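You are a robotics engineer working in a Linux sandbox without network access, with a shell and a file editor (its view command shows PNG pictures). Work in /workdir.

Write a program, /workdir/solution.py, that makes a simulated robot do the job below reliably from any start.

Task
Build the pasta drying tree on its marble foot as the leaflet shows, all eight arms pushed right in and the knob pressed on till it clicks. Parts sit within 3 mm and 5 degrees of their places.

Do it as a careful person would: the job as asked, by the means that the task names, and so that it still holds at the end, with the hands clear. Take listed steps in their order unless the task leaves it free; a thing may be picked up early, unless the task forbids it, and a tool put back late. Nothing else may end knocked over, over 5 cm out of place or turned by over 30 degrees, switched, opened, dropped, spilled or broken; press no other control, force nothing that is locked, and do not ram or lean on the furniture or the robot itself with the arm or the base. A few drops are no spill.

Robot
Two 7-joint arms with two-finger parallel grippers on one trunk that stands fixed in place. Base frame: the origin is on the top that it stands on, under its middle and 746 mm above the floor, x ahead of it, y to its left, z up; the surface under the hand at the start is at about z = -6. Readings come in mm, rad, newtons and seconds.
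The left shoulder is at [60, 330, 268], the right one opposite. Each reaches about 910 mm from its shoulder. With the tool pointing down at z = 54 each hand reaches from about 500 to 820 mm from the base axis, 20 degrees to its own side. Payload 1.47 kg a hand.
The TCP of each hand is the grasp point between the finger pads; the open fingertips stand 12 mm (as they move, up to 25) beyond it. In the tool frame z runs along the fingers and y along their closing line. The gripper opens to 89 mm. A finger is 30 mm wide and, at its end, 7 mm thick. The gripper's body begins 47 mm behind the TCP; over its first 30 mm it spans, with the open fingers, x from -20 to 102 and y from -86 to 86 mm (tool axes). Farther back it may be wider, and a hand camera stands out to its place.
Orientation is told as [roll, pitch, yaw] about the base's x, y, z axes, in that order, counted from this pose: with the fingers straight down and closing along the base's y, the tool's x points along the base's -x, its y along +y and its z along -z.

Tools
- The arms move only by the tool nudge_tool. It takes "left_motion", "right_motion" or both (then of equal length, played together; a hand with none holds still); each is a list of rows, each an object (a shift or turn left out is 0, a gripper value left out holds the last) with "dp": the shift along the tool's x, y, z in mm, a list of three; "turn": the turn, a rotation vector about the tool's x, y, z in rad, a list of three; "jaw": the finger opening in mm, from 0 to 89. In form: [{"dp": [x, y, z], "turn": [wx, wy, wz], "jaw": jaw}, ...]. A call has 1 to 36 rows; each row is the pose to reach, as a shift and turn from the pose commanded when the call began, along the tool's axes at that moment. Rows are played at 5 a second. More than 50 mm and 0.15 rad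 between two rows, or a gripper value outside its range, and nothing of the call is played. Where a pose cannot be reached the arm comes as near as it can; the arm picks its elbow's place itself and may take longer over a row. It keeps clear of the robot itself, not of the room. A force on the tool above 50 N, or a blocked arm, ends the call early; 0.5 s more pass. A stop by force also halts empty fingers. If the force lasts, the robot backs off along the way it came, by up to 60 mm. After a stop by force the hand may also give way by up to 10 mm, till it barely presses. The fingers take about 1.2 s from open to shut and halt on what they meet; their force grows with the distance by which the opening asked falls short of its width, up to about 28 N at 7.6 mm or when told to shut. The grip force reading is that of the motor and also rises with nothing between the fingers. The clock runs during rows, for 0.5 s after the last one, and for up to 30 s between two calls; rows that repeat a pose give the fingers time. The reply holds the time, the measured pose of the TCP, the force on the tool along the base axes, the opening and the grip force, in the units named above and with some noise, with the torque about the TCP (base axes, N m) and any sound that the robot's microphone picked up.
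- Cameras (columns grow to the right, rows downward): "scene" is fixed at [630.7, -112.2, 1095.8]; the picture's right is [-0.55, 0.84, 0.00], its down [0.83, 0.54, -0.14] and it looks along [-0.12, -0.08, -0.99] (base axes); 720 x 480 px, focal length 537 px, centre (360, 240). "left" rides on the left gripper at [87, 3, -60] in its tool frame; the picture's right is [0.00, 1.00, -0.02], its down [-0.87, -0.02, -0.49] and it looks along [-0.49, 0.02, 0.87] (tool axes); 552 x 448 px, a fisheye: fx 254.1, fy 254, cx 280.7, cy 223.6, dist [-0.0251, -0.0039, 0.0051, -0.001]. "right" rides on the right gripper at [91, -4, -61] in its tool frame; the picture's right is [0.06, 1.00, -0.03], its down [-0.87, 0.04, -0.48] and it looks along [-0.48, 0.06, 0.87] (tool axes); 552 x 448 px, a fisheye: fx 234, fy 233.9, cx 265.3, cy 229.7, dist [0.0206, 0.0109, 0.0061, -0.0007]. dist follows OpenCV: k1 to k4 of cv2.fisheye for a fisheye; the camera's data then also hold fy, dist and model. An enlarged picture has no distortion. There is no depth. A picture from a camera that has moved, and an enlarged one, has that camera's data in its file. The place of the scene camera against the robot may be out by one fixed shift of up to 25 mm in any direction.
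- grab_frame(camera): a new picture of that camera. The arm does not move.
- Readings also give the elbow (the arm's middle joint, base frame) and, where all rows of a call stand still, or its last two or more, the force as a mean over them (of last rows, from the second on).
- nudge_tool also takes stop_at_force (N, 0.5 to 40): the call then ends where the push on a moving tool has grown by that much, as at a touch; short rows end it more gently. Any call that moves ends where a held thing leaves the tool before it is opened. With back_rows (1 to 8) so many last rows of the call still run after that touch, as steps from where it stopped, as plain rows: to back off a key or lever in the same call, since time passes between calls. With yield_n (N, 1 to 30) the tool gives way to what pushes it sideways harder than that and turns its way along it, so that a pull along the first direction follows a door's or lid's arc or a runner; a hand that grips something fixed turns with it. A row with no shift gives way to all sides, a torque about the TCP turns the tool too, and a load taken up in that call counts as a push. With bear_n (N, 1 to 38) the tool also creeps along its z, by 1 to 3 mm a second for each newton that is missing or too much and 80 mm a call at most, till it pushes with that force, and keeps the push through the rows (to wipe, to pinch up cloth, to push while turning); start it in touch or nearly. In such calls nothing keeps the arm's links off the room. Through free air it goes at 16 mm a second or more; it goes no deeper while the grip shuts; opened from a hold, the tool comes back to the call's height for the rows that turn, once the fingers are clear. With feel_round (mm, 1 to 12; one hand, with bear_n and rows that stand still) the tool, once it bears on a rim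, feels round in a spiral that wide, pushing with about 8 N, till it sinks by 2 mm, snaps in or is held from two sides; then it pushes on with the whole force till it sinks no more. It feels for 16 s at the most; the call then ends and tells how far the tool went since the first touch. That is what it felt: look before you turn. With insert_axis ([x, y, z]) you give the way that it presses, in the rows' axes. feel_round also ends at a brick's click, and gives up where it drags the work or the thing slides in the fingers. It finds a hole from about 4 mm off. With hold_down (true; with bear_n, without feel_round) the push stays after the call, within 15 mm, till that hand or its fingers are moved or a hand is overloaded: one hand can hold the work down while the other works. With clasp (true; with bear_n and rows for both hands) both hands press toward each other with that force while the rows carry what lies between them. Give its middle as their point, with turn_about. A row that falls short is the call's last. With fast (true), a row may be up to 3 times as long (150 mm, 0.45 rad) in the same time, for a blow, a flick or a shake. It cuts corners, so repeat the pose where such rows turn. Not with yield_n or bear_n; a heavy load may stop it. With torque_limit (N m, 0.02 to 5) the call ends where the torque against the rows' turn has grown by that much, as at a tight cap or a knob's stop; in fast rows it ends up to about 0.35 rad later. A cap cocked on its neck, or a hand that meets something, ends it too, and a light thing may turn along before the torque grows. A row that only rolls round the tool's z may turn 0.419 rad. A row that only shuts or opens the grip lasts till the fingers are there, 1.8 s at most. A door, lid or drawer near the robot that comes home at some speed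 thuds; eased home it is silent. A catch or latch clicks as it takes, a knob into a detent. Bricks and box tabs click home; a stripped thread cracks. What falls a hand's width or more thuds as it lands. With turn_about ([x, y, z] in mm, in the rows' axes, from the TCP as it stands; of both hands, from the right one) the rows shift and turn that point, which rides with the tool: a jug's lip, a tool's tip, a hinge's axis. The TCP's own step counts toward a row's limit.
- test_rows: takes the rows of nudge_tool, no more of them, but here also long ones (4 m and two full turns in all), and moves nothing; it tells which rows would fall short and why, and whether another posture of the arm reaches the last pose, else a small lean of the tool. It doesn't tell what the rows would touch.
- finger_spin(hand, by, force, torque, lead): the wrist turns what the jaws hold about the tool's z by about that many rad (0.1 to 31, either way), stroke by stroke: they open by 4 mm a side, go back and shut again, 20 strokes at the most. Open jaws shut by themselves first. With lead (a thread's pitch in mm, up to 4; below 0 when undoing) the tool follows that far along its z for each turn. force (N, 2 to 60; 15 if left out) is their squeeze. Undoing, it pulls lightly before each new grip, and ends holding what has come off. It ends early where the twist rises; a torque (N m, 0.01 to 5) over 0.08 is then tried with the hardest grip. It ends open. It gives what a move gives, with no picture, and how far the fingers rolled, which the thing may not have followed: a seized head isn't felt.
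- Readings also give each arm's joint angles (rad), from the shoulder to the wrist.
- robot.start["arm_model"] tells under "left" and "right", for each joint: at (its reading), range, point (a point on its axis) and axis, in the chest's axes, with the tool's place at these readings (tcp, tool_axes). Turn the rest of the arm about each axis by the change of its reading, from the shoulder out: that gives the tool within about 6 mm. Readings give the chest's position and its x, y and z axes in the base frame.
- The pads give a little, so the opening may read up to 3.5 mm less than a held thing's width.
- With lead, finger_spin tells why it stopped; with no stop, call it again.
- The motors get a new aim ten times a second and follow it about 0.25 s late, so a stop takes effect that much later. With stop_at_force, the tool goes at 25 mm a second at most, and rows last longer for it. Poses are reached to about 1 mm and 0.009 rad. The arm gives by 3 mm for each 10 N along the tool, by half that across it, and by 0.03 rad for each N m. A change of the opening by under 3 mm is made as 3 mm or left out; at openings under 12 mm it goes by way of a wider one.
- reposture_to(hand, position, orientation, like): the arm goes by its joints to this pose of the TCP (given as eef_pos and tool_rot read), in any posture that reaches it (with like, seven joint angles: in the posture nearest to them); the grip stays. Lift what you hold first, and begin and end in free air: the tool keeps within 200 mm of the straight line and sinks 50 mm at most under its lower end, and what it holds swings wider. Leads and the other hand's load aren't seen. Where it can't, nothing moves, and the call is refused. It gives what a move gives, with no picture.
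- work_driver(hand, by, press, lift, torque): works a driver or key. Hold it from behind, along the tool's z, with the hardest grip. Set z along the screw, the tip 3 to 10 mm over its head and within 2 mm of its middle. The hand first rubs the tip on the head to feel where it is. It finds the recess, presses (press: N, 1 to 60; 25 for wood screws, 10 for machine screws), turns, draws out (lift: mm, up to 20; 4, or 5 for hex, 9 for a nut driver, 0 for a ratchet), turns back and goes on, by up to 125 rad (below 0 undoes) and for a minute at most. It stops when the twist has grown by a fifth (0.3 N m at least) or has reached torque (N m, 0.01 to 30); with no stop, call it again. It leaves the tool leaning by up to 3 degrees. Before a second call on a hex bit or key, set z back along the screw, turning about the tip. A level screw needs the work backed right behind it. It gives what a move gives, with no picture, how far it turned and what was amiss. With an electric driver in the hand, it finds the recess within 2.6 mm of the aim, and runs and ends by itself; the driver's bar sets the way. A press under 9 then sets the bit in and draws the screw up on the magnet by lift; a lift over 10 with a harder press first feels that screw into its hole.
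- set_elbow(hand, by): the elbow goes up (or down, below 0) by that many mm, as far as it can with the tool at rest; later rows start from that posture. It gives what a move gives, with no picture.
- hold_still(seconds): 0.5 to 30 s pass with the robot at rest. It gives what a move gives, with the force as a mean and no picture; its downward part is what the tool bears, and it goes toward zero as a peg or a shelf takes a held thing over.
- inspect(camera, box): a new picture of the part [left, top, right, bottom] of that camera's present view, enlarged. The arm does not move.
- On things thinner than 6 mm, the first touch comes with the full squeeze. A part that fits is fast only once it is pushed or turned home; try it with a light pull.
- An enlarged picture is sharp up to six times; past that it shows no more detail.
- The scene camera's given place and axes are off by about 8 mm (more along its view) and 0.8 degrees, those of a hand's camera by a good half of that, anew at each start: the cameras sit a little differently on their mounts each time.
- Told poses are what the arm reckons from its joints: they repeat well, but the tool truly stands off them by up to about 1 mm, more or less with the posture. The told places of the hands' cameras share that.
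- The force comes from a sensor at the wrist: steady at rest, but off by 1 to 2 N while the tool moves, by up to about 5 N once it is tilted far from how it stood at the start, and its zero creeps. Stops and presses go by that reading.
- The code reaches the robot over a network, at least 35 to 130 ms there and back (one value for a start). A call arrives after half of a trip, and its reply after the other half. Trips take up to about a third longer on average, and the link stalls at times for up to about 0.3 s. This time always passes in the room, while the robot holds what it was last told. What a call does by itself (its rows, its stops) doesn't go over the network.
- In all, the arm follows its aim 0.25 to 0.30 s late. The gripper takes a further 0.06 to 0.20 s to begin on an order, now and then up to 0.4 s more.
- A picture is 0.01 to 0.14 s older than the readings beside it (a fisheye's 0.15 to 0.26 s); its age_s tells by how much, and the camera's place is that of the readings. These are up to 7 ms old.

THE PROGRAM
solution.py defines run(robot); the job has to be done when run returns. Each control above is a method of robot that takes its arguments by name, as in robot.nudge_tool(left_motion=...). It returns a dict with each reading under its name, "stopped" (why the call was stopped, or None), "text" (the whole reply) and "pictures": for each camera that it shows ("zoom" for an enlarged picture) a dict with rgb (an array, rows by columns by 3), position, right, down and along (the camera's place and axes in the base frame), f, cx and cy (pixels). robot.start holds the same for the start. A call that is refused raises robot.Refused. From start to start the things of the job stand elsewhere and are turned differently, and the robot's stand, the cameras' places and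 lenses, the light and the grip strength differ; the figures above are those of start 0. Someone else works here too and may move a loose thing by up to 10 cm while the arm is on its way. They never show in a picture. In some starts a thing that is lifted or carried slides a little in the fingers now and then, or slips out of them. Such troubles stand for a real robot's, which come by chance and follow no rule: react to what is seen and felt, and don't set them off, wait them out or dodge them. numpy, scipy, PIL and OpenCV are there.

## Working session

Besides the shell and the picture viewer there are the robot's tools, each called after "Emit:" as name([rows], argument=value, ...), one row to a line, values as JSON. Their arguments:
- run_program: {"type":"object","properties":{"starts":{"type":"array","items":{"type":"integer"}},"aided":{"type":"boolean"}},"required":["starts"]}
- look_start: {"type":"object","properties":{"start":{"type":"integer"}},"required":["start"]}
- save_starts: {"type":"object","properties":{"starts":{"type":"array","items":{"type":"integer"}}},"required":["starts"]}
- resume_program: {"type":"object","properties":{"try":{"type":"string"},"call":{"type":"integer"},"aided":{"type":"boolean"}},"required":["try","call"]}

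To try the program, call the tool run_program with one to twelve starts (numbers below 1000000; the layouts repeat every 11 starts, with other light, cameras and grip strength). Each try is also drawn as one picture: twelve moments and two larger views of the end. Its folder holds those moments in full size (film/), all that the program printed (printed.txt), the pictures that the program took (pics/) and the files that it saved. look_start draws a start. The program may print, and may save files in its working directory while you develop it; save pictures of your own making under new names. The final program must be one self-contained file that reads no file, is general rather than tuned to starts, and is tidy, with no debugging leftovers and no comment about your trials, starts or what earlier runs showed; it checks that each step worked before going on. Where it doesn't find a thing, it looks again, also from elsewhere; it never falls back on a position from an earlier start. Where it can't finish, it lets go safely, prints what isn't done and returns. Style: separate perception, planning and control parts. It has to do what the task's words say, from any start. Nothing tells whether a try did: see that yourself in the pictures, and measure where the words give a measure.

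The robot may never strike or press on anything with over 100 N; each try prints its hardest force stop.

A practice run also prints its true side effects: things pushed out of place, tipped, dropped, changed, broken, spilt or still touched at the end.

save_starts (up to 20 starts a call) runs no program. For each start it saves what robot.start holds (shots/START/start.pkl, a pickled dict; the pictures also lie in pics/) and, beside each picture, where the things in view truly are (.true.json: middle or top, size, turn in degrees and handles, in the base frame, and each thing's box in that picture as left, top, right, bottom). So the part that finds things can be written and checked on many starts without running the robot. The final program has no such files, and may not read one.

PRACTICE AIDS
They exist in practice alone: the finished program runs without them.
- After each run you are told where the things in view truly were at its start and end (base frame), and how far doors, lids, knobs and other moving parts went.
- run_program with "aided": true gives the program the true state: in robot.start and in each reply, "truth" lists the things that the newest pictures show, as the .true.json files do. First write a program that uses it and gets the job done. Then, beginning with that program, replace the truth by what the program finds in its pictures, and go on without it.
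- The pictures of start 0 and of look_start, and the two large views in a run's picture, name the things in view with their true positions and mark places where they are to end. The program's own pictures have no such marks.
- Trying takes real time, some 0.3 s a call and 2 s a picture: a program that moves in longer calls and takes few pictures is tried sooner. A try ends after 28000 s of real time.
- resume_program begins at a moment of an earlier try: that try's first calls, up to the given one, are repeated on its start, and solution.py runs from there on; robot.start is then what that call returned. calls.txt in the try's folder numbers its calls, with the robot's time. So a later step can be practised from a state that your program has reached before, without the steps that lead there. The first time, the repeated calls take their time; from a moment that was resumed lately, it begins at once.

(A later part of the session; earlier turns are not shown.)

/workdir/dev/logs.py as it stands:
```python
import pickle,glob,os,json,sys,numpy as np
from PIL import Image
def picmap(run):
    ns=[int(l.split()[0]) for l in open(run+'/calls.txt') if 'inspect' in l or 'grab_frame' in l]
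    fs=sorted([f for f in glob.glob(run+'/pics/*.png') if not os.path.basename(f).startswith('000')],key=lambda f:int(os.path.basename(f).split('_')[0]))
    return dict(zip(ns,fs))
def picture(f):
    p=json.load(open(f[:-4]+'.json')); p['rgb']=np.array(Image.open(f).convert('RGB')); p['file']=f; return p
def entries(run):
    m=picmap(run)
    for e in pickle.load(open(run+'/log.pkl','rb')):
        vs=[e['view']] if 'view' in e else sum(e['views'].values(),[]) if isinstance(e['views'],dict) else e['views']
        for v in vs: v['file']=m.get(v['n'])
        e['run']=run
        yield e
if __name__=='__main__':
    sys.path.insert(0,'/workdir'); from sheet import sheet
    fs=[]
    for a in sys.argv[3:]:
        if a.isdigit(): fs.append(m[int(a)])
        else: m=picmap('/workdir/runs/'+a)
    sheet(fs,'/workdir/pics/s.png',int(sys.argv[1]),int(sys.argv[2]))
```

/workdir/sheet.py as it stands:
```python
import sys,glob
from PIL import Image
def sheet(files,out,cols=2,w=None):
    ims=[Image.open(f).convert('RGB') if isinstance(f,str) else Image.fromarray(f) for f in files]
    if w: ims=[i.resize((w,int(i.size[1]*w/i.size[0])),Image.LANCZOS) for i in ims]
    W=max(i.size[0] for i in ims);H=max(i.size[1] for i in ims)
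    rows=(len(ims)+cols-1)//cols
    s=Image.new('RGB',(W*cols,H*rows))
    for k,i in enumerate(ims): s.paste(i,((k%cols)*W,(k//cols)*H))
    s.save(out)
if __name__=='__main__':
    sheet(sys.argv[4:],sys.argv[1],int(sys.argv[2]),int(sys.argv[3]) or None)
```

```bash
cd /workdir && sed -n 331,640p src/e_job.py; cat dev/shim.py dev/spy.py; cat build.sh rep.sh
```

```text
            rig.reach(hand, shifted(rig.aim[hand], UP * 25), step=10)
        else:
            raise Setback("the post won't go into the foot")
        self.shift_foot(hand, home)
        world.post_stands = True
        self.let_go(hand, OPENING["post"], backed(rig.aim[hand], 70))

    def shift_foot(self, hand, post):
        """Slides the foot by the post to where the tree has room."""
        rig, world = self.rig, self.world
        grip = post @ inverse(self.load.held)
        shift, angle = origin(world.stand) - origin(world.foot), turn_of(inverse(world.foot) @ world.stand)[2]
        shift[2] = 0
        if np.linalg.norm(shift) > 6 or abs(angle) > 8 * DEG:
            play = unit(shift + 1e-6) * min(7, np.linalg.norm(shift) / 2)
            beyond = angle + 3.5 * DEG * np.sign(angle) * (abs(angle) > 8 * DEG)
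            way = [shifted(turned(grip, origin(post), share * beyond), share * (shift + play))
                   for share in (0, 0.5, 1)]
            rig.move(hand, *way, step=6, free=False)
            grip, world.foot = (shifted(turned(thing, origin(post), angle), shift) for thing in (grip, world.foot))
        rig.move(hand, grip, step=6, free=False)

    def set_head(self):
        rig, world = self.rig, self.world
        if world.head is not None:
            return
        choice, home = self.bring("head")
        hand = choice.hand
        post = world.foot @ pose(UP * (POST_LENGTH / 2 - TENON_LENGTH) * world.scale)
        rig.reach(hand, choice.poses[0] @ pose(-X * 50))
        change = self.see(hand, "post", post, 20) @ inverse(post)
        for offset, twist in itertools.product(PECKS, (0, choice.option)):
            self.check_hold()
            goal = change @ shifted(turned(home, origin(home), twist), offset)
            if self.lower(goal, 0, TENON_LENGTH * world.scale, 6) < 6:
                break
            rig.reach(hand, shifted(rig.aim[hand], UP * 12), step=10)
        else:
            raise Setback("the head won't go onto the post")
        rig.move(hand, goal @ inverse(self.load.held), free=False)
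        world.head = change @ world.foot @ pose(UP * (POST_LENGTH - 2 * TENON_LENGTH) * world.scale)
        self.let_go(hand, OPENING["head"], shifted(rig.aim[hand], UP * 55))
        self.see_head(hand)

    def free_knob(self):
        """Moves the knob aside if the tree's arms would keep the hands from it."""
        if not self.load:
            self.need("knob")
            if self.tactics.knob_is_handy(self.world.loose["knob"][0]):
                return
            self.take("knob", self.world.loose["knob"][0])
        self.put_down()

    def turn_tree(self, angle):
        rig, world = self.rig, self.world
        choice = self.tactics.turning(angle)
        hand = self.begin(choice, "turn the tree", jaw=36)
        rig.reach(hand, choice.poses[1], step=5, guard=4)
        if not 5 < rig.grip(hand, 0) < 14:
            raise Setback("the fingers missed the arm by which to turn the tree")
        start = rig.pose(hand)
        way = [turned(rig.aim[hand], origin(world.head), share * angle) for share in np.linspace(0, 1, 9)[1:]]
        rig.move(hand, *way, step=6, free=False)
        world.head = rig.pose(hand) @ inverse(start) @ world.head
        self.let_go(hand, 30, shifted(rig.aim[hand], UP * 50))

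    def fit_arm(self, count):
        """Sees to it that so many arms are home."""
        rig, world = self.rig, self.world
        if self.proud is not None:
            ways = [self.tactics.fitting(hand, self.proud) for hand in OTHER]
        elif len(world.filled) >= count:
            return
        else:
            if not self.load:
                self.need("dowel", 8 - len(world.filled))
                angle, hand, dowel = self.tactics.next_arm()
                if angle:
                    self.turn_tree(angle)
                self.take("dowel", dowel, [hand])
            self.check_hold()
            ways = [self.tactics.fitting(self.load.hand, hole, self.load.held) for hole in self.tactics.open_holes()]
        fit, hold = max(ways, key=lambda pair: pair[0].mark)
        hand = self.begin(fit, "bring the dowel to a hole")
        holder = self.hold_head(hold)
        if self.proud is None:
            self.enter_dowel(hand, holder, fit.option)
        self.press_dowel(hand, holder, fit.option)
        if len(world.filled) == 8:
            self.centre_play(holder)
        self.let_go(holder, OPENING["head"], shifted(rig.aim[holder], UP * 55))

    def hold_head(self, hold):
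        holder = self.begin(hold, "hold the head", jaw=OPENING["head"], alone=False)
        self.see_head(holder)
        grip = self.tactics.neck_grip(bearing(axis(hold.poses[0], 0)))
        self.rig.reach(holder, shifted(grip, UP * 28))
        self.grasp(holder, "head", grip)
        return holder

    def sight_dowel(self, hand, holder, hole):
        """Sees the head and the carried dowel with the same camera, that of the hand that holds the head."""
        rig, world, load = self.rig, self.world, self.load
        self.see_head(holder)
        views = []
        for gap in (45, 14):
            rig.reach(hand, world.seat(hole) @ pose(UP * (HOLE_DEPTH * world.scale + gap)) @ inverse(load.held))
            tool = rig.pose(hand)
            views.append(self.look(holder, self.sight.bounds("dowel", tool @ load.held, 14, held=True)).within(tool))
        self.check_load()
        if not self.fit_load(views):
            raise Setback("the dowel is not to be seen in the fingers")

    def enter_dowel(self, hand, holder, hole):
        """Starts the carried dowel in its hole, firmly enough to stay there, and lets go of it."""
        rig, world = self.rig, self.world
        for offset in PECKS:
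            self.sight_dowel(hand, holder, hole)
            seat = world.seat(hole)
            self.aim_load(seat @ pose(offset + UP * (HOLE_DEPTH * world.scale + 4)), -DOWEL_LENGTH / 2)
            before = rig.aim[hand]
            if self.feed(hand, holder, axis(seat)) - 4 > 5:
                world.filled.add(hole)
                self.proud = hole
                self.let_go(hand, 26, shifted(rig.aim[hand], 45 * axis(seat)))
                return
            rig.reach(hand, shifted(before, 10 * axis(seat)), step=5)
        raise Setback("the dowel won't go into its hole")

    def feed(self, hand, holder, out):
        """Moves the dowel on, yielding sideways, till it meets a firm resistance. Tells how far it went."""
        rig = self.rig
        idle, apart = rig.force(hand), origin(rig.pose(hand)) - origin(rig.pose(holder))
        shift = -10 * out
        for _ in range(8):
            rig.reach(hand, shifted(rig.aim[hand], shift), step=2, free=False)
            self.check_load()
            push = rig.force(hand) - idle
            force, went = push @ out, (apart - origin(rig.pose(hand)) + origin(rig.pose(holder))) @ out
            print('    feed', np.round([force, went - 4], 1), push - force * out)
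            if force > 13 or went > 18 or (force > 6 and went < 8):
                break
            shift = np.clip((push - force * out) / 4, -1, 1) - np.clip((15 - force) / 2, 2, 5) * out
        rig.reach(hand, shifted(rig.aim[hand], out * force / 2), step=3, free=False)
        return went

    def press_dowel(self, hand, holder, hole):
        """Pushes a started dowel home by its end, against the hand on the neck."""
        rig, world = self.rig, self.world
        seat = world.seat(hole)
        behind = self.tactics.push_pose(seat @ pose(UP * (HOLE_DEPTH * world.scale + 2)))
        rig.reach(hand, behind)
        rig.grip(hand, 0)
        rest = origin(rig.aim[holder])
        for _ in range(3):
            short = self.push_end(hand, holder, seat)
            rig.move_both({hand: origin(behind) - origin(rig.aim[hand]), holder: rest - origin(rig.aim[holder])}, 5)
            if short < 0.5:
                break
        rig.reach(hand, shifted(rig.aim[hand], UP * 50))
        if short >= 0.5:
            raise Setback("the dowel won't go right in")
        self.proud = None
        if short == -np.inf:
            world.filled.remove(hole)
            self.lose("dowel", origin(seat))
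            raise Setback("the dowel has fallen out of its hole")

    def push_end(self, hand, holder, seat):
        """Pushes harder and harder. The holder keeps its place; the pusher yields so as not to bend the
        dowel, which would jam. Tells how far short of home it stopped: -inf if there was nothing to push."""
        rig, out = self.rig, axis(seat)
        idle, idle_moment, holder_idle = rig.force(hand), rig.moment(hand), rig.force(holder)
        anchor, root = origin(rig.pose(holder)), self.world.on_axis(seat, (HOLE_DEPTH - DOWEL_LENGTH) / 2)
        length = np.linalg.norm(origin(self.tactics.push_pose(seat)) - root)
        shifts, hard_at = {hand: -20 * out, holder: 4 * out}, []
        for _ in range(18):
            if not rig.move_both(shifts, int(np.linalg.norm(shifts[hand]) / 4) + 1):
                break
            push, give = rig.force(hand) - idle, anchor - origin(rig.pose(holder))
            lever = origin(rig.pose(hand)) + give - root
            bending = 1000 * (rig.moment(hand) - idle_moment) + np.cross(lever, push)
            sideways = np.cross(bending, lever) / (lever @ lever)
            force, short = push @ out, np.linalg.norm(lever) - length
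            print('    press', np.round([force, short], 1), sideways, (rig.force(holder) - holder_idle)[2].round(1))
            if short < -6 and force < 3:
                return -np.inf
            hard_at = hard_at + [short] if force > SEATING_FORCE - 8 else []
            if len(hard_at) > 2 and force > SEATING_FORCE and short < 0.5 and hard_at[-3] - short < 0.7:
                return short
            advance = np.clip((SEATING_FORCE + 4 - force) / 2, -2, 7)
            give[2] = np.clip((rig.force(holder) - holder_idle)[2] / 6, -1, 1)
            shifts = {hand: (give @ out - advance) * out + np.clip((2.5 if short > 0 else 1) * sideways, -3, 3),
                      holder: give + 0.25 * advance * unit(out * [1, 1, 0])}
        return np.inf

    def centre_play(self, holder):
        """Turns the head to the middle of the play that the post has in it and in the foot."""
        rig = self.rig
        start, idle, stops = rig.aim[holder], rig.moment(holder)[2], []
        for sense in (1, -1):
            rig.twist(holder, sense * 22 * DEG, 0.12)
            stops.append(turn_of(inverse(start) @ rig.pose(holder))[2])
            print('    twist', np.degrees(stops), rig.moment(holder))
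        rig.move(holder, start @ pose(turn=UP * np.mean(stops)), step=2, free=False)

    def set_knob(self):
        rig, world = self.rig, self.world
        choice, home = self.bring("knob")
        hand = choice.hand
        self.see_head(hand)
        home = shifted(home, world.on_axis(world.head, NECK_TOP) - origin(home))
        for offset in PECKS:
            self.check_hold()
            short = self.lower(shifted(home, offset), 0, (PEG_TOP - NECK_TOP) * world.scale, 12)
            print('    knob short', short)
            if rig.heard("snap", "click") or short < 7:
                break
            rig.reach(hand, shifted(rig.aim[hand], UP * 20), step=10)
        else:
            raise Setback("the knob won't go onto its peg")
        clicked = rig.heard("snap", "click")
        top = tool_pose(world.on_axis(world.head, NECK_TOP + KNOB_HEIGHT) + UP * FINGERTIP, bearing(axis(rig.aim[hand], 0)))
        self.let_go(hand, OPENING["knob"], shifted(rig.aim[hand], UP * 40), shifted(top, UP * 14))
        rig.grip(hand, 0)
        idle, sink = rig.force(hand), 18
        for _ in range(12):
            astray = (origin(top) - origin(rig.pose(hand))) * [1, 1, 0]
            rig.move(hand, shifted(rig.aim[hand], astray - UP * sink), step=3, free=False)
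            force, clicked = (rig.force(hand) - idle)[2], clicked or rig.heard("snap", "click")
            print('    knob', force, rig.pose(hand)[2, 3] - top[2, 3], clicked)
            if force > (20 if clicked else SEATING_FORCE):
                break
            sink = np.clip((SEATING_FORCE + 3 - force) / 3, 1, 5)
        rig.reach(hand, shifted(top, UP * 50), step=10)

    def clear_hands(self):
        for hand in OTHER:
            self.park(hand)

    # ---- setbacks

    def draw_back(self):
        """Empty hands let go of what they steady, and both hands rise."""
        rig = self.rig
        if self.load:
            with suppress(Setback):
                self.check_load()
        for hand in OTHER:
            if not self.carried(hand) and 3 < rig.opening(hand) < 80 and rig.reading[f"{hand}_grasp_force"] > 8:
                rig.grip(hand, rig.opening(hand) + 9)
            if rig.pose(hand)[2, 3] < HEADROOM:
                rig.move(hand, shifted(rig.aim[hand], UP * 25), backed(shifted(rig.aim[hand], UP * 25), 35), step=10)

    def attempt(self, step, tries=8):
        for count in range(1, tries + 1):
            try:
                if count > 1:
                    self.draw_back()
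                if self.tree_missed:
                    self.tree_missed = False
                    self.find_tree()
                if self.load and count % 3 == 0:
                    self.put_down()
                step()
                return True
            except Setback as trouble:
                print(f"Setback: {trouble}.")
        return False

    def steps(self):
        return ([("raising the hands", self.get_ready), ("finding the foot", self.measure_foot),
                 ("finding the parts", self.find_parts), ("the post", self.set_post), ("the head", self.set_head),
                 ("laying the knob ready", self.free_knob)]
                + [(f"arm {count}", partial(self.fit_arm, count)) for count in range(1, 9)]
                + [("the knob", self.set_knob)])

    def leave(self):
        if self.load:
            self.put_down()
        self.clear_hands()


def run(robot):
    job = Job(robot)
    steps = job.steps()
    while steps and job.attempt(steps[0][1]):
        steps.pop(0)
    if steps:
        print("Not done:", ", ".join(name for name, _ in steps))
        job.attempt(job.draw_back)
    job.attempt(job.leave)

# ---------------- dev shim
import pickle as _pk, time as _tm, traceback as _tb, sys as _sys
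np.set_printoptions(precision=1,suppress=True,linewidth=220)
D=type('D',(),dict(n=0,truth=[],log=[],t0=_tm.time(),job=None))
_call=Rig.call
def call(self,control,**a):
    try: r=_call(self,control,**a)
    except Setback:
        print('   . REFUSED',control,{k:np.round(v,2).tolist() for k,v in a.items() if k in('position','orientation','like')},self.posture(a['hand']).tolist() if 'hand' in a else ''); raise
    D.n+=1
    if r.get('pictures'):
        for k,p in r['pictures'].items(): p['n']=D.n; p['name']=k; p['truth']=r.get('truth')
        if r.get('truth'): D.truth=r['truth']
    elif VERBOSE:
        f=_sys._getframe(1)
        while f.f_code.co_name in('move','reach','travel','go','grip','move_both','begin'): f=f.f_back
        for h in [h for h in OTHER if h+'_motion' in a or a.get('hand')==h]:
            ex=[x[:150] for x in r['text'].split('\n') if not x.startswith(('left_','right_','chest','time','head pan')) and 'joints allow' not in x]
            print('   .',D.n,f.f_code.co_name,control[:3],h[0],r['time'],np.array(r[h+'_eef_pos']),'F',self.force(h),'M',r[h+'_moment'],'o',r[h+'_opening'],('dq %.2f'%np.abs(self.posture(h)-a['like']).max()) if 'like' in a else '',ex or '')
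    return r
Rig.call=call
NAMES={'foot':'marble foot','socket':'marble foot','post':'square post','head':'round head','dowel':'dowel arm','knob':'green knob'}
def true_pose(kind,t,w,guess=None):
    c=np.array(t['centre'],float); y=t['yaw']*DEG; s=w.scale
    def near(y,per): return y if guess is None else bearing(axis(guess,0))+wrap(y-bearing(axis(guess,0)),per)
    if kind in('foot','socket'): return pose([c[0],c[1],(c[2]+13*s+t['foot_top_z'][1])/2],UP*near(y,np.pi/2))
    if kind=='head': return pose(c-UP*38.5*s,UP*near(y,np.pi/4))
    if kind=='knob': return pose(c-UP*14.5*s,UP*near(0,1e-6))
    if kind=='post' and (t['tilt']<30 or t['tilt']>150): return pose(c,UP*near(y,np.pi/2))
    d=heading(y+(np.pi/2 if kind=='post' else 0))
    if guess is not None and d@axis(guess)<0: d=-d
    return pose_along(c,d)
def vmeta(v): return dict(n=v.picture['n'],name=v.picture['name'],camera=v.camera,hands=list(v.hands),truth=v.picture['truth'])
def wmeta(w): return _pk.loads(_pk.dumps(vars(w)))
def state(job): return _pk.loads(_pk.dumps(dict(world=vars(job.world),mounts=job.sight.mounts,offset=job.rig.offset,aim=job.rig.aim,call=D.n)))
def run(robot):
    job=D.job=Job(robot)
    try:
        for k,(name,step) in enumerate(job.steps()[:STEPS]):
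            print('##',name.replace(' ','_'),'call',D.n,'t',job.rig.reading['time'],'real',int(_tm.time()-D.t0))
            D.log.append(dict(f='state',step=k,views=[],**state(job)))
            if not job.attempt(step,TRIES): print('GAVE UP'); break
        else:
            if STEPS>20: job.attempt(job.leave)
    except Exception: print(_tb.format_exc()[-1500:])
    try: D.log.append(dict(f='end',views=[],truth=sum([robot.grab_frame(camera=c).get('truth') or [] for c in('scene','left','right')],[]),world=wmeta(job.world)))
    except Exception: pass
    _pk.dump(D.log,open('log.pkl','wb'))
    print(' '*2000+'\n'+'## end call',D.n,'t',job.rig.reading['time'],'real',int(_tm.time()-D.t0),'cpu',int(_tm.process_time()),'filled',len(job.world.filled))

# ---------------- spy
_Fit=Fit.__init__
def _fit(self,shape,guess,views,spread):
    _Fit(self,shape,guess,views,spread)
    f=_sys._getframe(1)
    while f.f_code.co_name in('fit','fit_loose','see','<listcomp>','fit_load'): f=f.f_back
    who=f.f_code.co_name; w=D.job.world; k=shape.kind; err=''
    held=who in('check_hold','sight_dowel'); tool=D.job.rig.pose(D.job.load.hand) if held else np.eye(4)
    P=tool@self.part
    ts=[t for t in views[-1].picture.get('truth') or [] if t['name']==NAMES[k]]
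    if ts:
        mid=w.on_axis(P,{'foot':-13,'head':38.5,'knob':14.5}.get(k,0))
        t=min(ts,key=lambda t:np.linalg.norm(mid-t['centre'])); T=true_pose(k,t,w,P)
        up=k in('foot','head') or k=='post' and abs(P[2,2])>.8
        err='err %s yaw %.1f tilt %.1f/%s'%(mid-t['centre'],wrap(bearing(axis(P,0 if up else 2))-bearing(axis(T,0 if up else 2)))/DEG,np.degrees(np.arccos(np.clip(P[2,2],-1,1))),t['tilt'])
    c=inverse(guess)@self.part
    print('  fit',who,k,'n',[v.picture['n'] for v in views],'mark %.2f'%self.mark,'at',origin(P),'moved',origin(self.part)-origin(guess),turn_of(c)/DEG,err)
    D.log.append(dict(f='fit',who=who,kind=k,guess=guess.copy(),part=self.part.copy(),mark=self.mark,spread=spread,views=[vmeta(v) for v in views],world=wmeta(w),tool=tool))
Fit.__init__=_fit
def _wrap(name,show):
    fn=getattr(Sight,name)
    def g(self,*a):
        self.debug=None; w=wmeta(self.world); m=dict(self.mounts); r=fn(self,*a); show(self,r,w,m,*a); return r
    g.__code__=g.__code__.replace(co_name=name); setattr(Sight,name,g)
_wrap('fit_loose',lambda S,r,w,m,*a: S.debug is not None and print('  fit   colour %.2f'%S.debug,r is not None))
def _rs(S,r,w,m,d,a,b):
    print('  rest',r,'%.2f %.2f'%S.debug); D.log.append(dict(f='rest',part=d.copy(),views=[vmeta(a),vmeta(b)],world=w))
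_wrap('rest_stayed',_rs)
_wrap('spot',lambda S,r,w,m,k,v,n: D.log.append(dict(f='spot',kind=k,views=[vmeta(v)],world=w,found=r)))
def _cal(S,r,w0,m,looks):
    D.log.append(dict(f='calibrate',views=[vmeta(v) for h,v in looks],who=[h for h,v in looks],world=w0,mounts=m))
    w=S.world; sol,fits=S.debug
    ts=[t for h,v in looks for t in v.picture['truth'] or [] if t['name']=='marble foot']
    print('calib',len(fits),'of',len(looks),'foot',origin(w.foot),'table %.1f D %.1f'%(w.table,170*w.scale),[(t['centre'],t['foot_top_z'],t['size'][0]) for t in ts[:1]],'rms',np.sqrt((sol.fun[18:].reshape(-1,6)**2).mean(0)))
    print('  fit  mounts',(sol.x[5:].reshape(2,3,3)*[[4],[.4],[.6]]).ravel().round(1))
_wrap('calibrate',_cal)
#!/bin/bash
# build.sh final | dev [STEPS] | stub [STEPS]
cd /workdir
cat src/a_geometry.py src/b_perception.py src/c_planning.py src/d_control.py src/e_job.py > solution.py
if [ "$1" != final ]; then echo "VERBOSE=True; STEPS=${2:-99}; TRIES=${3:-5}" >> solution.py; cat dev/shim.py >> solution.py; fi
if [ "$1" = stub ]; then cat dev/stub.py >> solution.py; fi
if [ "$1" = dev ]; then cat dev/spy.py >> solution.py; fi
python3 -m py_compile solution.py && wc -l solution.py
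#!/bin/bash
# rep.sh RUN... : short report
for r in "$@"; do echo "=== $r"; grep -v '^ *$' $r/printed.txt | grep -v "^   \. \|^  fit \|^  rest True\|^    press\|^  File\|^    [a-z~^]*[ (.~^]" | cut -c1-170 | sed 's/ real .*//' | awk '/^## /{printf "%s(%s) ", $2,$4; next}{print "\n   " $0}' | grep -v '^$'; done
```

```bash
cd /workdir && cat dev/study3.py; echo ------; cat dev/study.py; echo -----; cat dev/ed.py; echo ----; cat dev/x2.py; ls dev runs | tr '\n' ' '
```

```text
exec(open('dev/study.py').read().split("if __name__")[0])
def lean(T): return int(round(np.degrees(np.arcsin(-T[2,0]))))
for s in map(int,sys.argv[1:]):
    t0=time.time(); st,w,pl=setup(s); tc=Tactics(w,pl)
    print('L',s,[len(tc.calibration_tour(h)) for h in OTHER],end=' ')
    w.stand=tc.stand(); print('drag %d post %.0f'%(np.linalg.norm(origin(w.stand)-origin(w.foot)),tc.taking('post',w.loose['post'][0]).mark),end=' '); site=origin(w.stand); w.post_stands=True; w.foot=w.stand; print('head %.0f'%tc.taking('head',w.loose['head'][0]).mark,end=' '); w.loose['head']=[]; w.head=w.foot@pose(UP*140*w.scale)
    print('knob %.0f'%tc.taking('knob',w.loose['knob'][0]).mark,end=' | ')
    while len(w.filled)<8:
        try: a,h,d=tc.next_arm()
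        except Setback as e:
            print(e,w.filled)
            for d in w.loose['dowel']: print('   ',origin(d),[(c.hand,round(c.mark)) for c in tc.takings('dowel',d,OTHER)[:5]])
            print([round(max(0,tc.turning(k*15*DEG).mark)) for k in range(-9,10)]); break
        if a: w.head=turned(w.head,origin(w.head),a)
        c=tc.taking('dowel',d,[h]); fit,hold=max((tc.fitting(h,k,c.option) for k in tc.open_holes()),key=lambda p:p[0].mark)
        rods=pl.arm_rods(OTHER[h],pl.rest[OTHER[h]]); L=load_balls('dowel',c.option,w.scale)
        def n(*a):
            try: return len(pl.path(*a))
            except Setback: return 'X'
        lift=pl.arms[h].follow(shifted(c.poses[2],UP*55)[None],c.postures[2:3])[0][0]
        ps=[n(h,pl.rest[h],c.postures[0],rods,60),n(h,lift,fit.postures[0],rods,11,L),n(OTHER[h],pl.rest[OTHER[h]],hold.postures[0],pl.arm_rods(h,fit.postures[0],11,L),50)]
        print('%s%s%.0f/%.0f%s'%('t' if a else '',h[0],c.mark-100,fit.mark-100,str(ps)*('X' in ps)),end=' ')
        if 'X' in ps: print('\n   ',origin(d),c.postures[0],lift,fit.postures[0],pl.clearance(h,np.array([c.postures[0]]),np.vstack([pl.obstacles(),rods]),60),pl.clearance(h,np.array([lift,fit.postures[0]]),np.vstack([pl.obstacles(),rods]),11,L))
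        w.filled.add(fit.option); w.loose['dowel']=[x for x in w.loose['dowel'] if x is not d]
    print('time',round(time.time()-t0,1))
------
import pickle,time,sys; sys.path.insert(0,"/workdir")
exec(open('src/a_geometry.py').read()); exec(open('src/c_planning.py').read())
from tools_truth import truth
np.set_printoptions(precision=2,suppress=True,linewidth=200)
def told(st,h):
    T=np.eye(4); T[:3,:3]=Rotation.from_euler('xyz',st[h+'_tool_rot']).as_matrix()@np.diag([-1.,1,-1]); T[:3,3]=st[h+'_eef_pos']; return T
def cam(st,h):
    p=st['pictures'][h]; C=np.eye(4); C[:3]=np.column_stack([p['right'],p['down'],p['along'],p['position']]); return inverse(told(st,h))@C
def setup(s):
    st=pickle.load(open(f'shots/{s}/start.pkl','rb')); T=truth(s)
    if s+11<20:
        for t in truth(s+11):
            if not any(o['name']==t['name'] and np.hypot(*(np.array(o['centre'])-t['centre'])[:2])<15 for o in T): T.append(t)
    w=World(); f=[t for t in T if t['name']=='marble foot'][0]; w.scale=f['size'][0]/170; w.table=f['foot_top_z'][0]
    for t in T:
        c=np.array(t['centre']); y=t['yaw']*DEG; n=t['name']
        if n=='marble foot': w.foot=pose([*c[:2],w.table+26*w.scale],UP*y); w.outline+=[(c+80*heading(a))[:2] for a in range(6)]
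        if n=='square post': w.loose['post'].append(pose_along([*c[:2],w.table+13*w.scale],heading(y+np.pi/2*POSTOFF))); 
        if n=='dowel arm': w.loose['dowel'].append(pose_along([*c[:2],w.table+17*w.scale],heading(y+np.pi/2*DOWOFF)))
        if n=='round head': w.loose['head'].append(pose([*c[:2],w.table],UP*y)); w.outline.append(c[:2])
        if n=='green knob': w.loose['knob'].append(pose([*c[:2],w.table])); w.outline.append(c[:2])
    for p in w.loose['post']+w.loose['dowel']: w.outline+=[w.on_axis(p,z)[:2] for z in(-80,80)]
    arms={h:ArmModel(st,h,cam(st,h)) for h in OTHER}
    return st,w,Planner(w,arms)
def why(pl,hand,poses,jaw,without=None,swings=SWINGS,rods=None):
    arm=pl.arms[hand]; res=[]
    for sw in swings:
        worst=(99,'')
        for k,T in enumerate(poses):
            Q,ok=arm.follow(T[None],Q) if k else arm.solve(T[None],sw)
            if not ok[0]: worst=(-999,f'ik{k}'); break
            c,r=arm.balls(Q,jaw,(),False)
            own=(np.linalg.norm(c[0,WRIST_BALL:,None]-c[0,None,:UPPER_ARM_BALLS],axis=-1)-r[WRIST_BALL:,None]-r[:UPPER_ARM_BALLS]).min()
            t=[(own,'own'),(130*arm.freedom(Q)[0],'free%s'%Q[0].round(1))]
            for b in range(COLUMN_BALLS,len(r)):
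                cb,rb=c[:,b:b+1],r[b:b+1]
                t+=[(rod_gaps(cb,rb,pl.obstacles(without))[0],f'obst b{b}'),(rod_gaps(cb,rb,pl.arm_rods(OTHER[hand],pl.rest[OTHER[hand]]) if rods is None else rods)[0],f'arm b{b}'),(2*pl.room_gaps(cb,rb)[0]-10,f'room b{b}'),(10+15*(cb[0,0,2]-rb[0]-pl.world.table-CLUTTER),f'table b{b}')]
            m=min(t); worst=min(worst,(int(m[0]),m[1]+f'@{k} sw{sw}'))
        res.append(worst)
    return max(res)
POSTOFF=1;DOWOFF=0
if __name__=='__main__':
    st,w,pl=setup(0)
    for h in OTHER:
        q=np.array([st[h+'_joint angles']]); print(pl.arms[h].tool(q)[0]-told(st,h), pl.rest[h], pl.arms[h].solve(told(st,h)[None],0.))
    exec(open('dev/lib0.py').read().split('def project')[1].join(['def project','']))
    p=st['pictures']['scene']
    for k in('post','dowel'):
        print(k,project(p,[w.on_axis(w.loose[k][0],z) for z in(-80,80)]))
-----
F=dict(a='/workdir/src/a_geometry.py',b='/workdir/src/b_perception.py',c='/workdir/src/c_planning.py',d='/workdir/src/d_control.py',e='/workdir/src/e_job.py')
def sub(f,a,b):
    f=F.get(f,f); s=open(f).read(); assert s.count(a)==1,(f,s.count(a),a); open(f,'w').write(s.replace(a,b))
def between(f,a,z,b):
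    f=F.get(f,f); s=open(f).read(); assert s.count(a)==1,(f,s.count(a),a); i=s.index(a); j=s.index(z,i+len(a)) if z else len(s); open(f,'w').write(s[:i]+b+s[j:])
----
exec(open('dev/study.py').read().split("if __name__")[0])
import re,collections
R=collections.defaultdict(list); why_=collections.Counter(); LIM=[]
for s in(6,9,17):
    st,w,pl=setup(s)
    for o in pickle.load(open(f'runs/029_start{s}/x.pkl','rb')):
        m=re.search(r'\(row (\d+): (.*?); short by (\S+)',o['text'])
        if not m: continue
        why_[m[2][:32]]+=1; k=int(m[1])-1
        if 'meet' not in m[2] or k<3: continue
        h=o['hand']; arm=pl.arms[h]; Q=o['q'][None]; P=o['P']; L=shifted(P[k],-unit(origin(P[k])-origin(P[k-1]))*float(m[3]))
        for p in P[:2]+P[2:k-2:4]+[L]: Q,ok=arm.follow(p[None],Q)
        c,r=arm.balls(Q,o['jaw']); c=c[0]
        rods=np.vstack([MAST,pl.arm_rods(OTHER[h],o['qo'],o['jawo'])]); names=['mast%d'%i for i in range(len(MAST))]+['o%d'%i for i in range(60)]
        best_=(1e9,)
        for b in range(COLUMN_BALLS,len(r)):
            al=rods[:,3:6]-rods[:,:3]; t=np.clip(((c[b]-rods[:,:3])*al).sum(1)/((al**2).sum(1)+1e-9),0,1); g=np.linalg.norm(c[b]-rods[:,:3]-t[:,None]*al,axis=1)-rods[:,6]-r[b]
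            best_=min(best_,(g.min(),b,names[g.argmin()]))
            if b>=WRIST_BALL: g=np.linalg.norm(c[b]-c[:10],axis=1)-r[b]-r[:10]; best_=min(best_,(g.min(),b,'own%d'%g.argmin()))
        b=best_[1]; nm=b if b<25 else ['box','box2','cam','cam2'][b-25] if b<29 else ['body1','body2','body3','knuckle','link','f1','f2'][(b-29)%5 if b<39 else 5+(b-39)%2]
        R[best_[2],str(nm),m[2][19:]].append(best_[0]); LIM.append((s,h,Q[0],o['qo'],o['jaw'],m[2]))
print(why_); pickle.dump(LIM,open('/tmp/lim.pkl','wb'))
print(' | '.join('%s-%s %s n%d %d..%d..%d'%(k[0],k[1],k[2].split()[-1][:4],len(v),min(v),np.median(v),max(v)) for k,v in sorted(R.items())))
dev: e1.py e2.py e3.py e4.py e5.py e6.py e7.py ed.py eh.py end.py fstat.py kin0.py lib0.py logs.py m1.py m2.py m3.py m4.py ov.py ov2.py p1.py p2.py p3.py p4.py p5.py p6.py p7.py p8.py pl.py shim.py show.py spy.py stub.py study.py study2.py study3.py study4.py study5.py x1.py x2.py  runs: 002_start1 003_start9 004_start9 005_start2 006_start2 007_start2 008_start2 009_start2 010_start2 011_start2 012_start2 013_start2 014_start2 015_start2 016_start2 017_start2 018_start2 019_start8 020_start2 021_start6 022_start6 023_start6 024_start11 024_start12 024_start14 024_start15 025_start14 026_start22 026_start24 026_start25 026_start26 026_start27 026_start29 026_start30 026_start31 026_start32 027_start0 027_start1 027_start3 027_start6 028_start0 028_start1 028_start10 028_start2 028_start3 028_start4 028_start7 028_start8 029_start17 029_start6 029_start9 
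```

```bash
cd /workdir && tail -5 runs/028_start8/calls.txt | cut -c1-400; ls runs/028_start8; cat dev/pl.py; for s in 8 4 1; do echo == $s; grep -n -B3 -m1 "no free way" runs/028_start$s/printed.txt | cut -c1-200; done
```

```text
566 866.8 s nudge_tool
567 877.7 s nudge_tool
568 902.2 s grab_frame
569 902.2 s grab_frame
570 902.3 s grab_frame
calls.txt
film
film.png
log.pkl
pics
printed.txt
solution.py
import sys,time,pickle; sys.path[:0]=['/workdir/dev','/workdir']
from logs import *
from sheet import sheet
exec(open('/workdir/src/a_geometry.py').read()); exec(compile(open('/workdir/src/b_perception.py').read(),'b_perception','exec'))
np.set_printoptions(precision=2,suppress=True,linewidth=200)
def mkworld(e):
    w=World(); vars(w).update(e['world']); return w
def draw(view,shape,part,edges=True,gain=1.0,zoom=None):
    im=(255*(view.picture['rgb']/255.)**(1/gain)).astype(np.uint8); K=2
    im=cv2.resize(im,None,fx=K,fy=K,interpolation=cv2.INTER_CUBIC)
    def px(p): return np.round((p+0.5)*K-0.5).astype(int)
    if edges:
        q=np.clip(px(view.edges.pixels),0,np.array(im.shape[1::-1])-1); im[q[:,1],q[:,0]]=(0,255,255)
    if part is not None:
        st=shape.strokes(part,view,250); d=view.project(apply(part,st)); z=view.pixels_per_mm(origin(part))
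        m=view.edges.nearest(shape.kind,d,max(2,.5*z))[0]
        for p,k in zip(px(d[:,0]),m): cv2.circle(im,tuple(map(int,p)),2,(0,255,0) if k>.5 else (255,255,0) if k>0 else (255,0,0),-1)
    return im
def oldviews(e):
    vs=[]
    for v in e['views']:
        if e['how']=='held':
            h=min(e['jaws'],key=lambda h:e['jaws'][h]); hands=[(np.eye(4),e['jaws'][h])]
        else:
            h=min(e['tools'],key=lambda h:np.linalg.norm(origin(e['tools'][h])-origin(v['tool']))); hands=[(v['tool'],e['jaws'][h])]
        vs.append(View(picture(v['file']),v['camera'],hands))
    return vs
def calib(run,quiet=False):
    e=[e for e in entries(run) if e['f']=='calibrate'][0]; w=mkworld(e)
    S=Sight.__new__(Sight); S.world=w; S.mounts=dict(e['mounts'])
    looks=[(h,View(picture(v['file']),v['camera'],[(v['tool'],89)])) for h,vs in e['views'].items() for v in vs]
    for s in entries(run):
        if s['f']=='scan':
            v=s['view']; h=min(S.mounts,key=lambda h:np.abs(v['tool']@S.mounts[h]-v['camera']).sum()); V=View(picture(v['file']),v['camera'],[(v['tool'],89)])
            if V.shows(S.bounds('foot',w.foot,0)).all() and V.pixels_per_mm(origin(w.foot))>.45 and unit(origin(w.foot)-origin(V.camera))@axis(V.camera)>.8: looks.append((h,V))
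    w.foot=shifted(w.foot,[5,-5,0])@pose(turn=UP*.3)
    t=[t for vs in e['views'].values() for v in vs for t in v['truth'] or [] if t['name']=='marble foot'][0]
    off=S.calibrate(looks); sol,fits=S.debug
    if not quiet:
        print(run[-11:],len(looks),len(fits),'xy err',origin(w.foot)[:2]-t['centre'][:2],'z',[w.table.round(1),w.foot[2,3].round(1)],t['foot_top_z'],'D %.1f'%(170*w.scale),t['size'][0],'yaw %.1f'%(wrap(bearing(axis(w.foot,0))-t['yaw']*DEG,np.pi/2)/DEG),'rms',np.sqrt((sol.fun[18:].reshape(-1,6)**2).mean(0)))
        print('     ',(sol.x[5:].reshape(2,3,3)*[[4],[.4],[.6]]).ravel().round(1))
    return S,off,e
NAMES={'foot':'marble foot','socket':'marble foot','post':'square post','head':'round head','dowel':'dowel arm','knob':'green knob'}
def rawview(f):
    p=picture(f); C=np.eye(4); C[:3]=np.column_stack([p[k] for k in('right','down','along','position')]); return View(p,C)
def views(e): return [View(picture(v['file']),v['camera'],v['hands']) for v in e['views']]
def entry(run,n,f='fit',k=0): return [e for e in entries('/workdir/runs/'+run) if e['f']==f and n in [v['n'] for v in e['views']]][k]
== 8
705-   . 565 let_go nud l 865.2 [189.    7.3 236.5] F [-0.2 -0.3  0.2] M [0.05, -0.03, 0.04] o 50.0  
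706-   . 566 let_go nud l 866.8 [189.    7.9 291.5] F [-0.1 -0.1  0.4] M [0.04, 0.0, 0.04] o 50.0  
707-## arm_8 call 566 t 866.8 real 1453
708:Setback: the right arm has no free way.
== 4
627-   . 494 turn_tree nud l 721.1 [286.8  55.2 223.6] F [1.6 1.3 0.3] M [0.18, 0.06, -0.77] o 13.6  
628-   . 495 let_go nud l 722.7 [287.2  54.1 224.5] F [ 0.4  0.4 -0.2] M [-0.02, 0.06, 0.0] o 29.9  
629-   . 496 let_go nud l 724.0 [286.3  53.5 274.6] F [0.3 0.2 0. ] M [-0.02, 0.05, -0.01] o 29.9  
630:Setback: the left arm has no free way.
== 1
228-  fit locate dowel n [210, 212] mark 0.86 at [237.4  21.5   8.3] moved [ 0.1 -0.1  0.5] [ 0.2 -0.  -1.7] err [0.4 0.5 0.3] yaw 0.2 tilt 89.7/0
229-  fit   colour 0.63 True
230-   . 213 take nud r 306.9 [254.1  42.4  51.5] F [-1.9  1.3 -1.2] M [-0.24, -0.25, 0.15] o 17.7  
231:Setback: the left arm has no free way.
```

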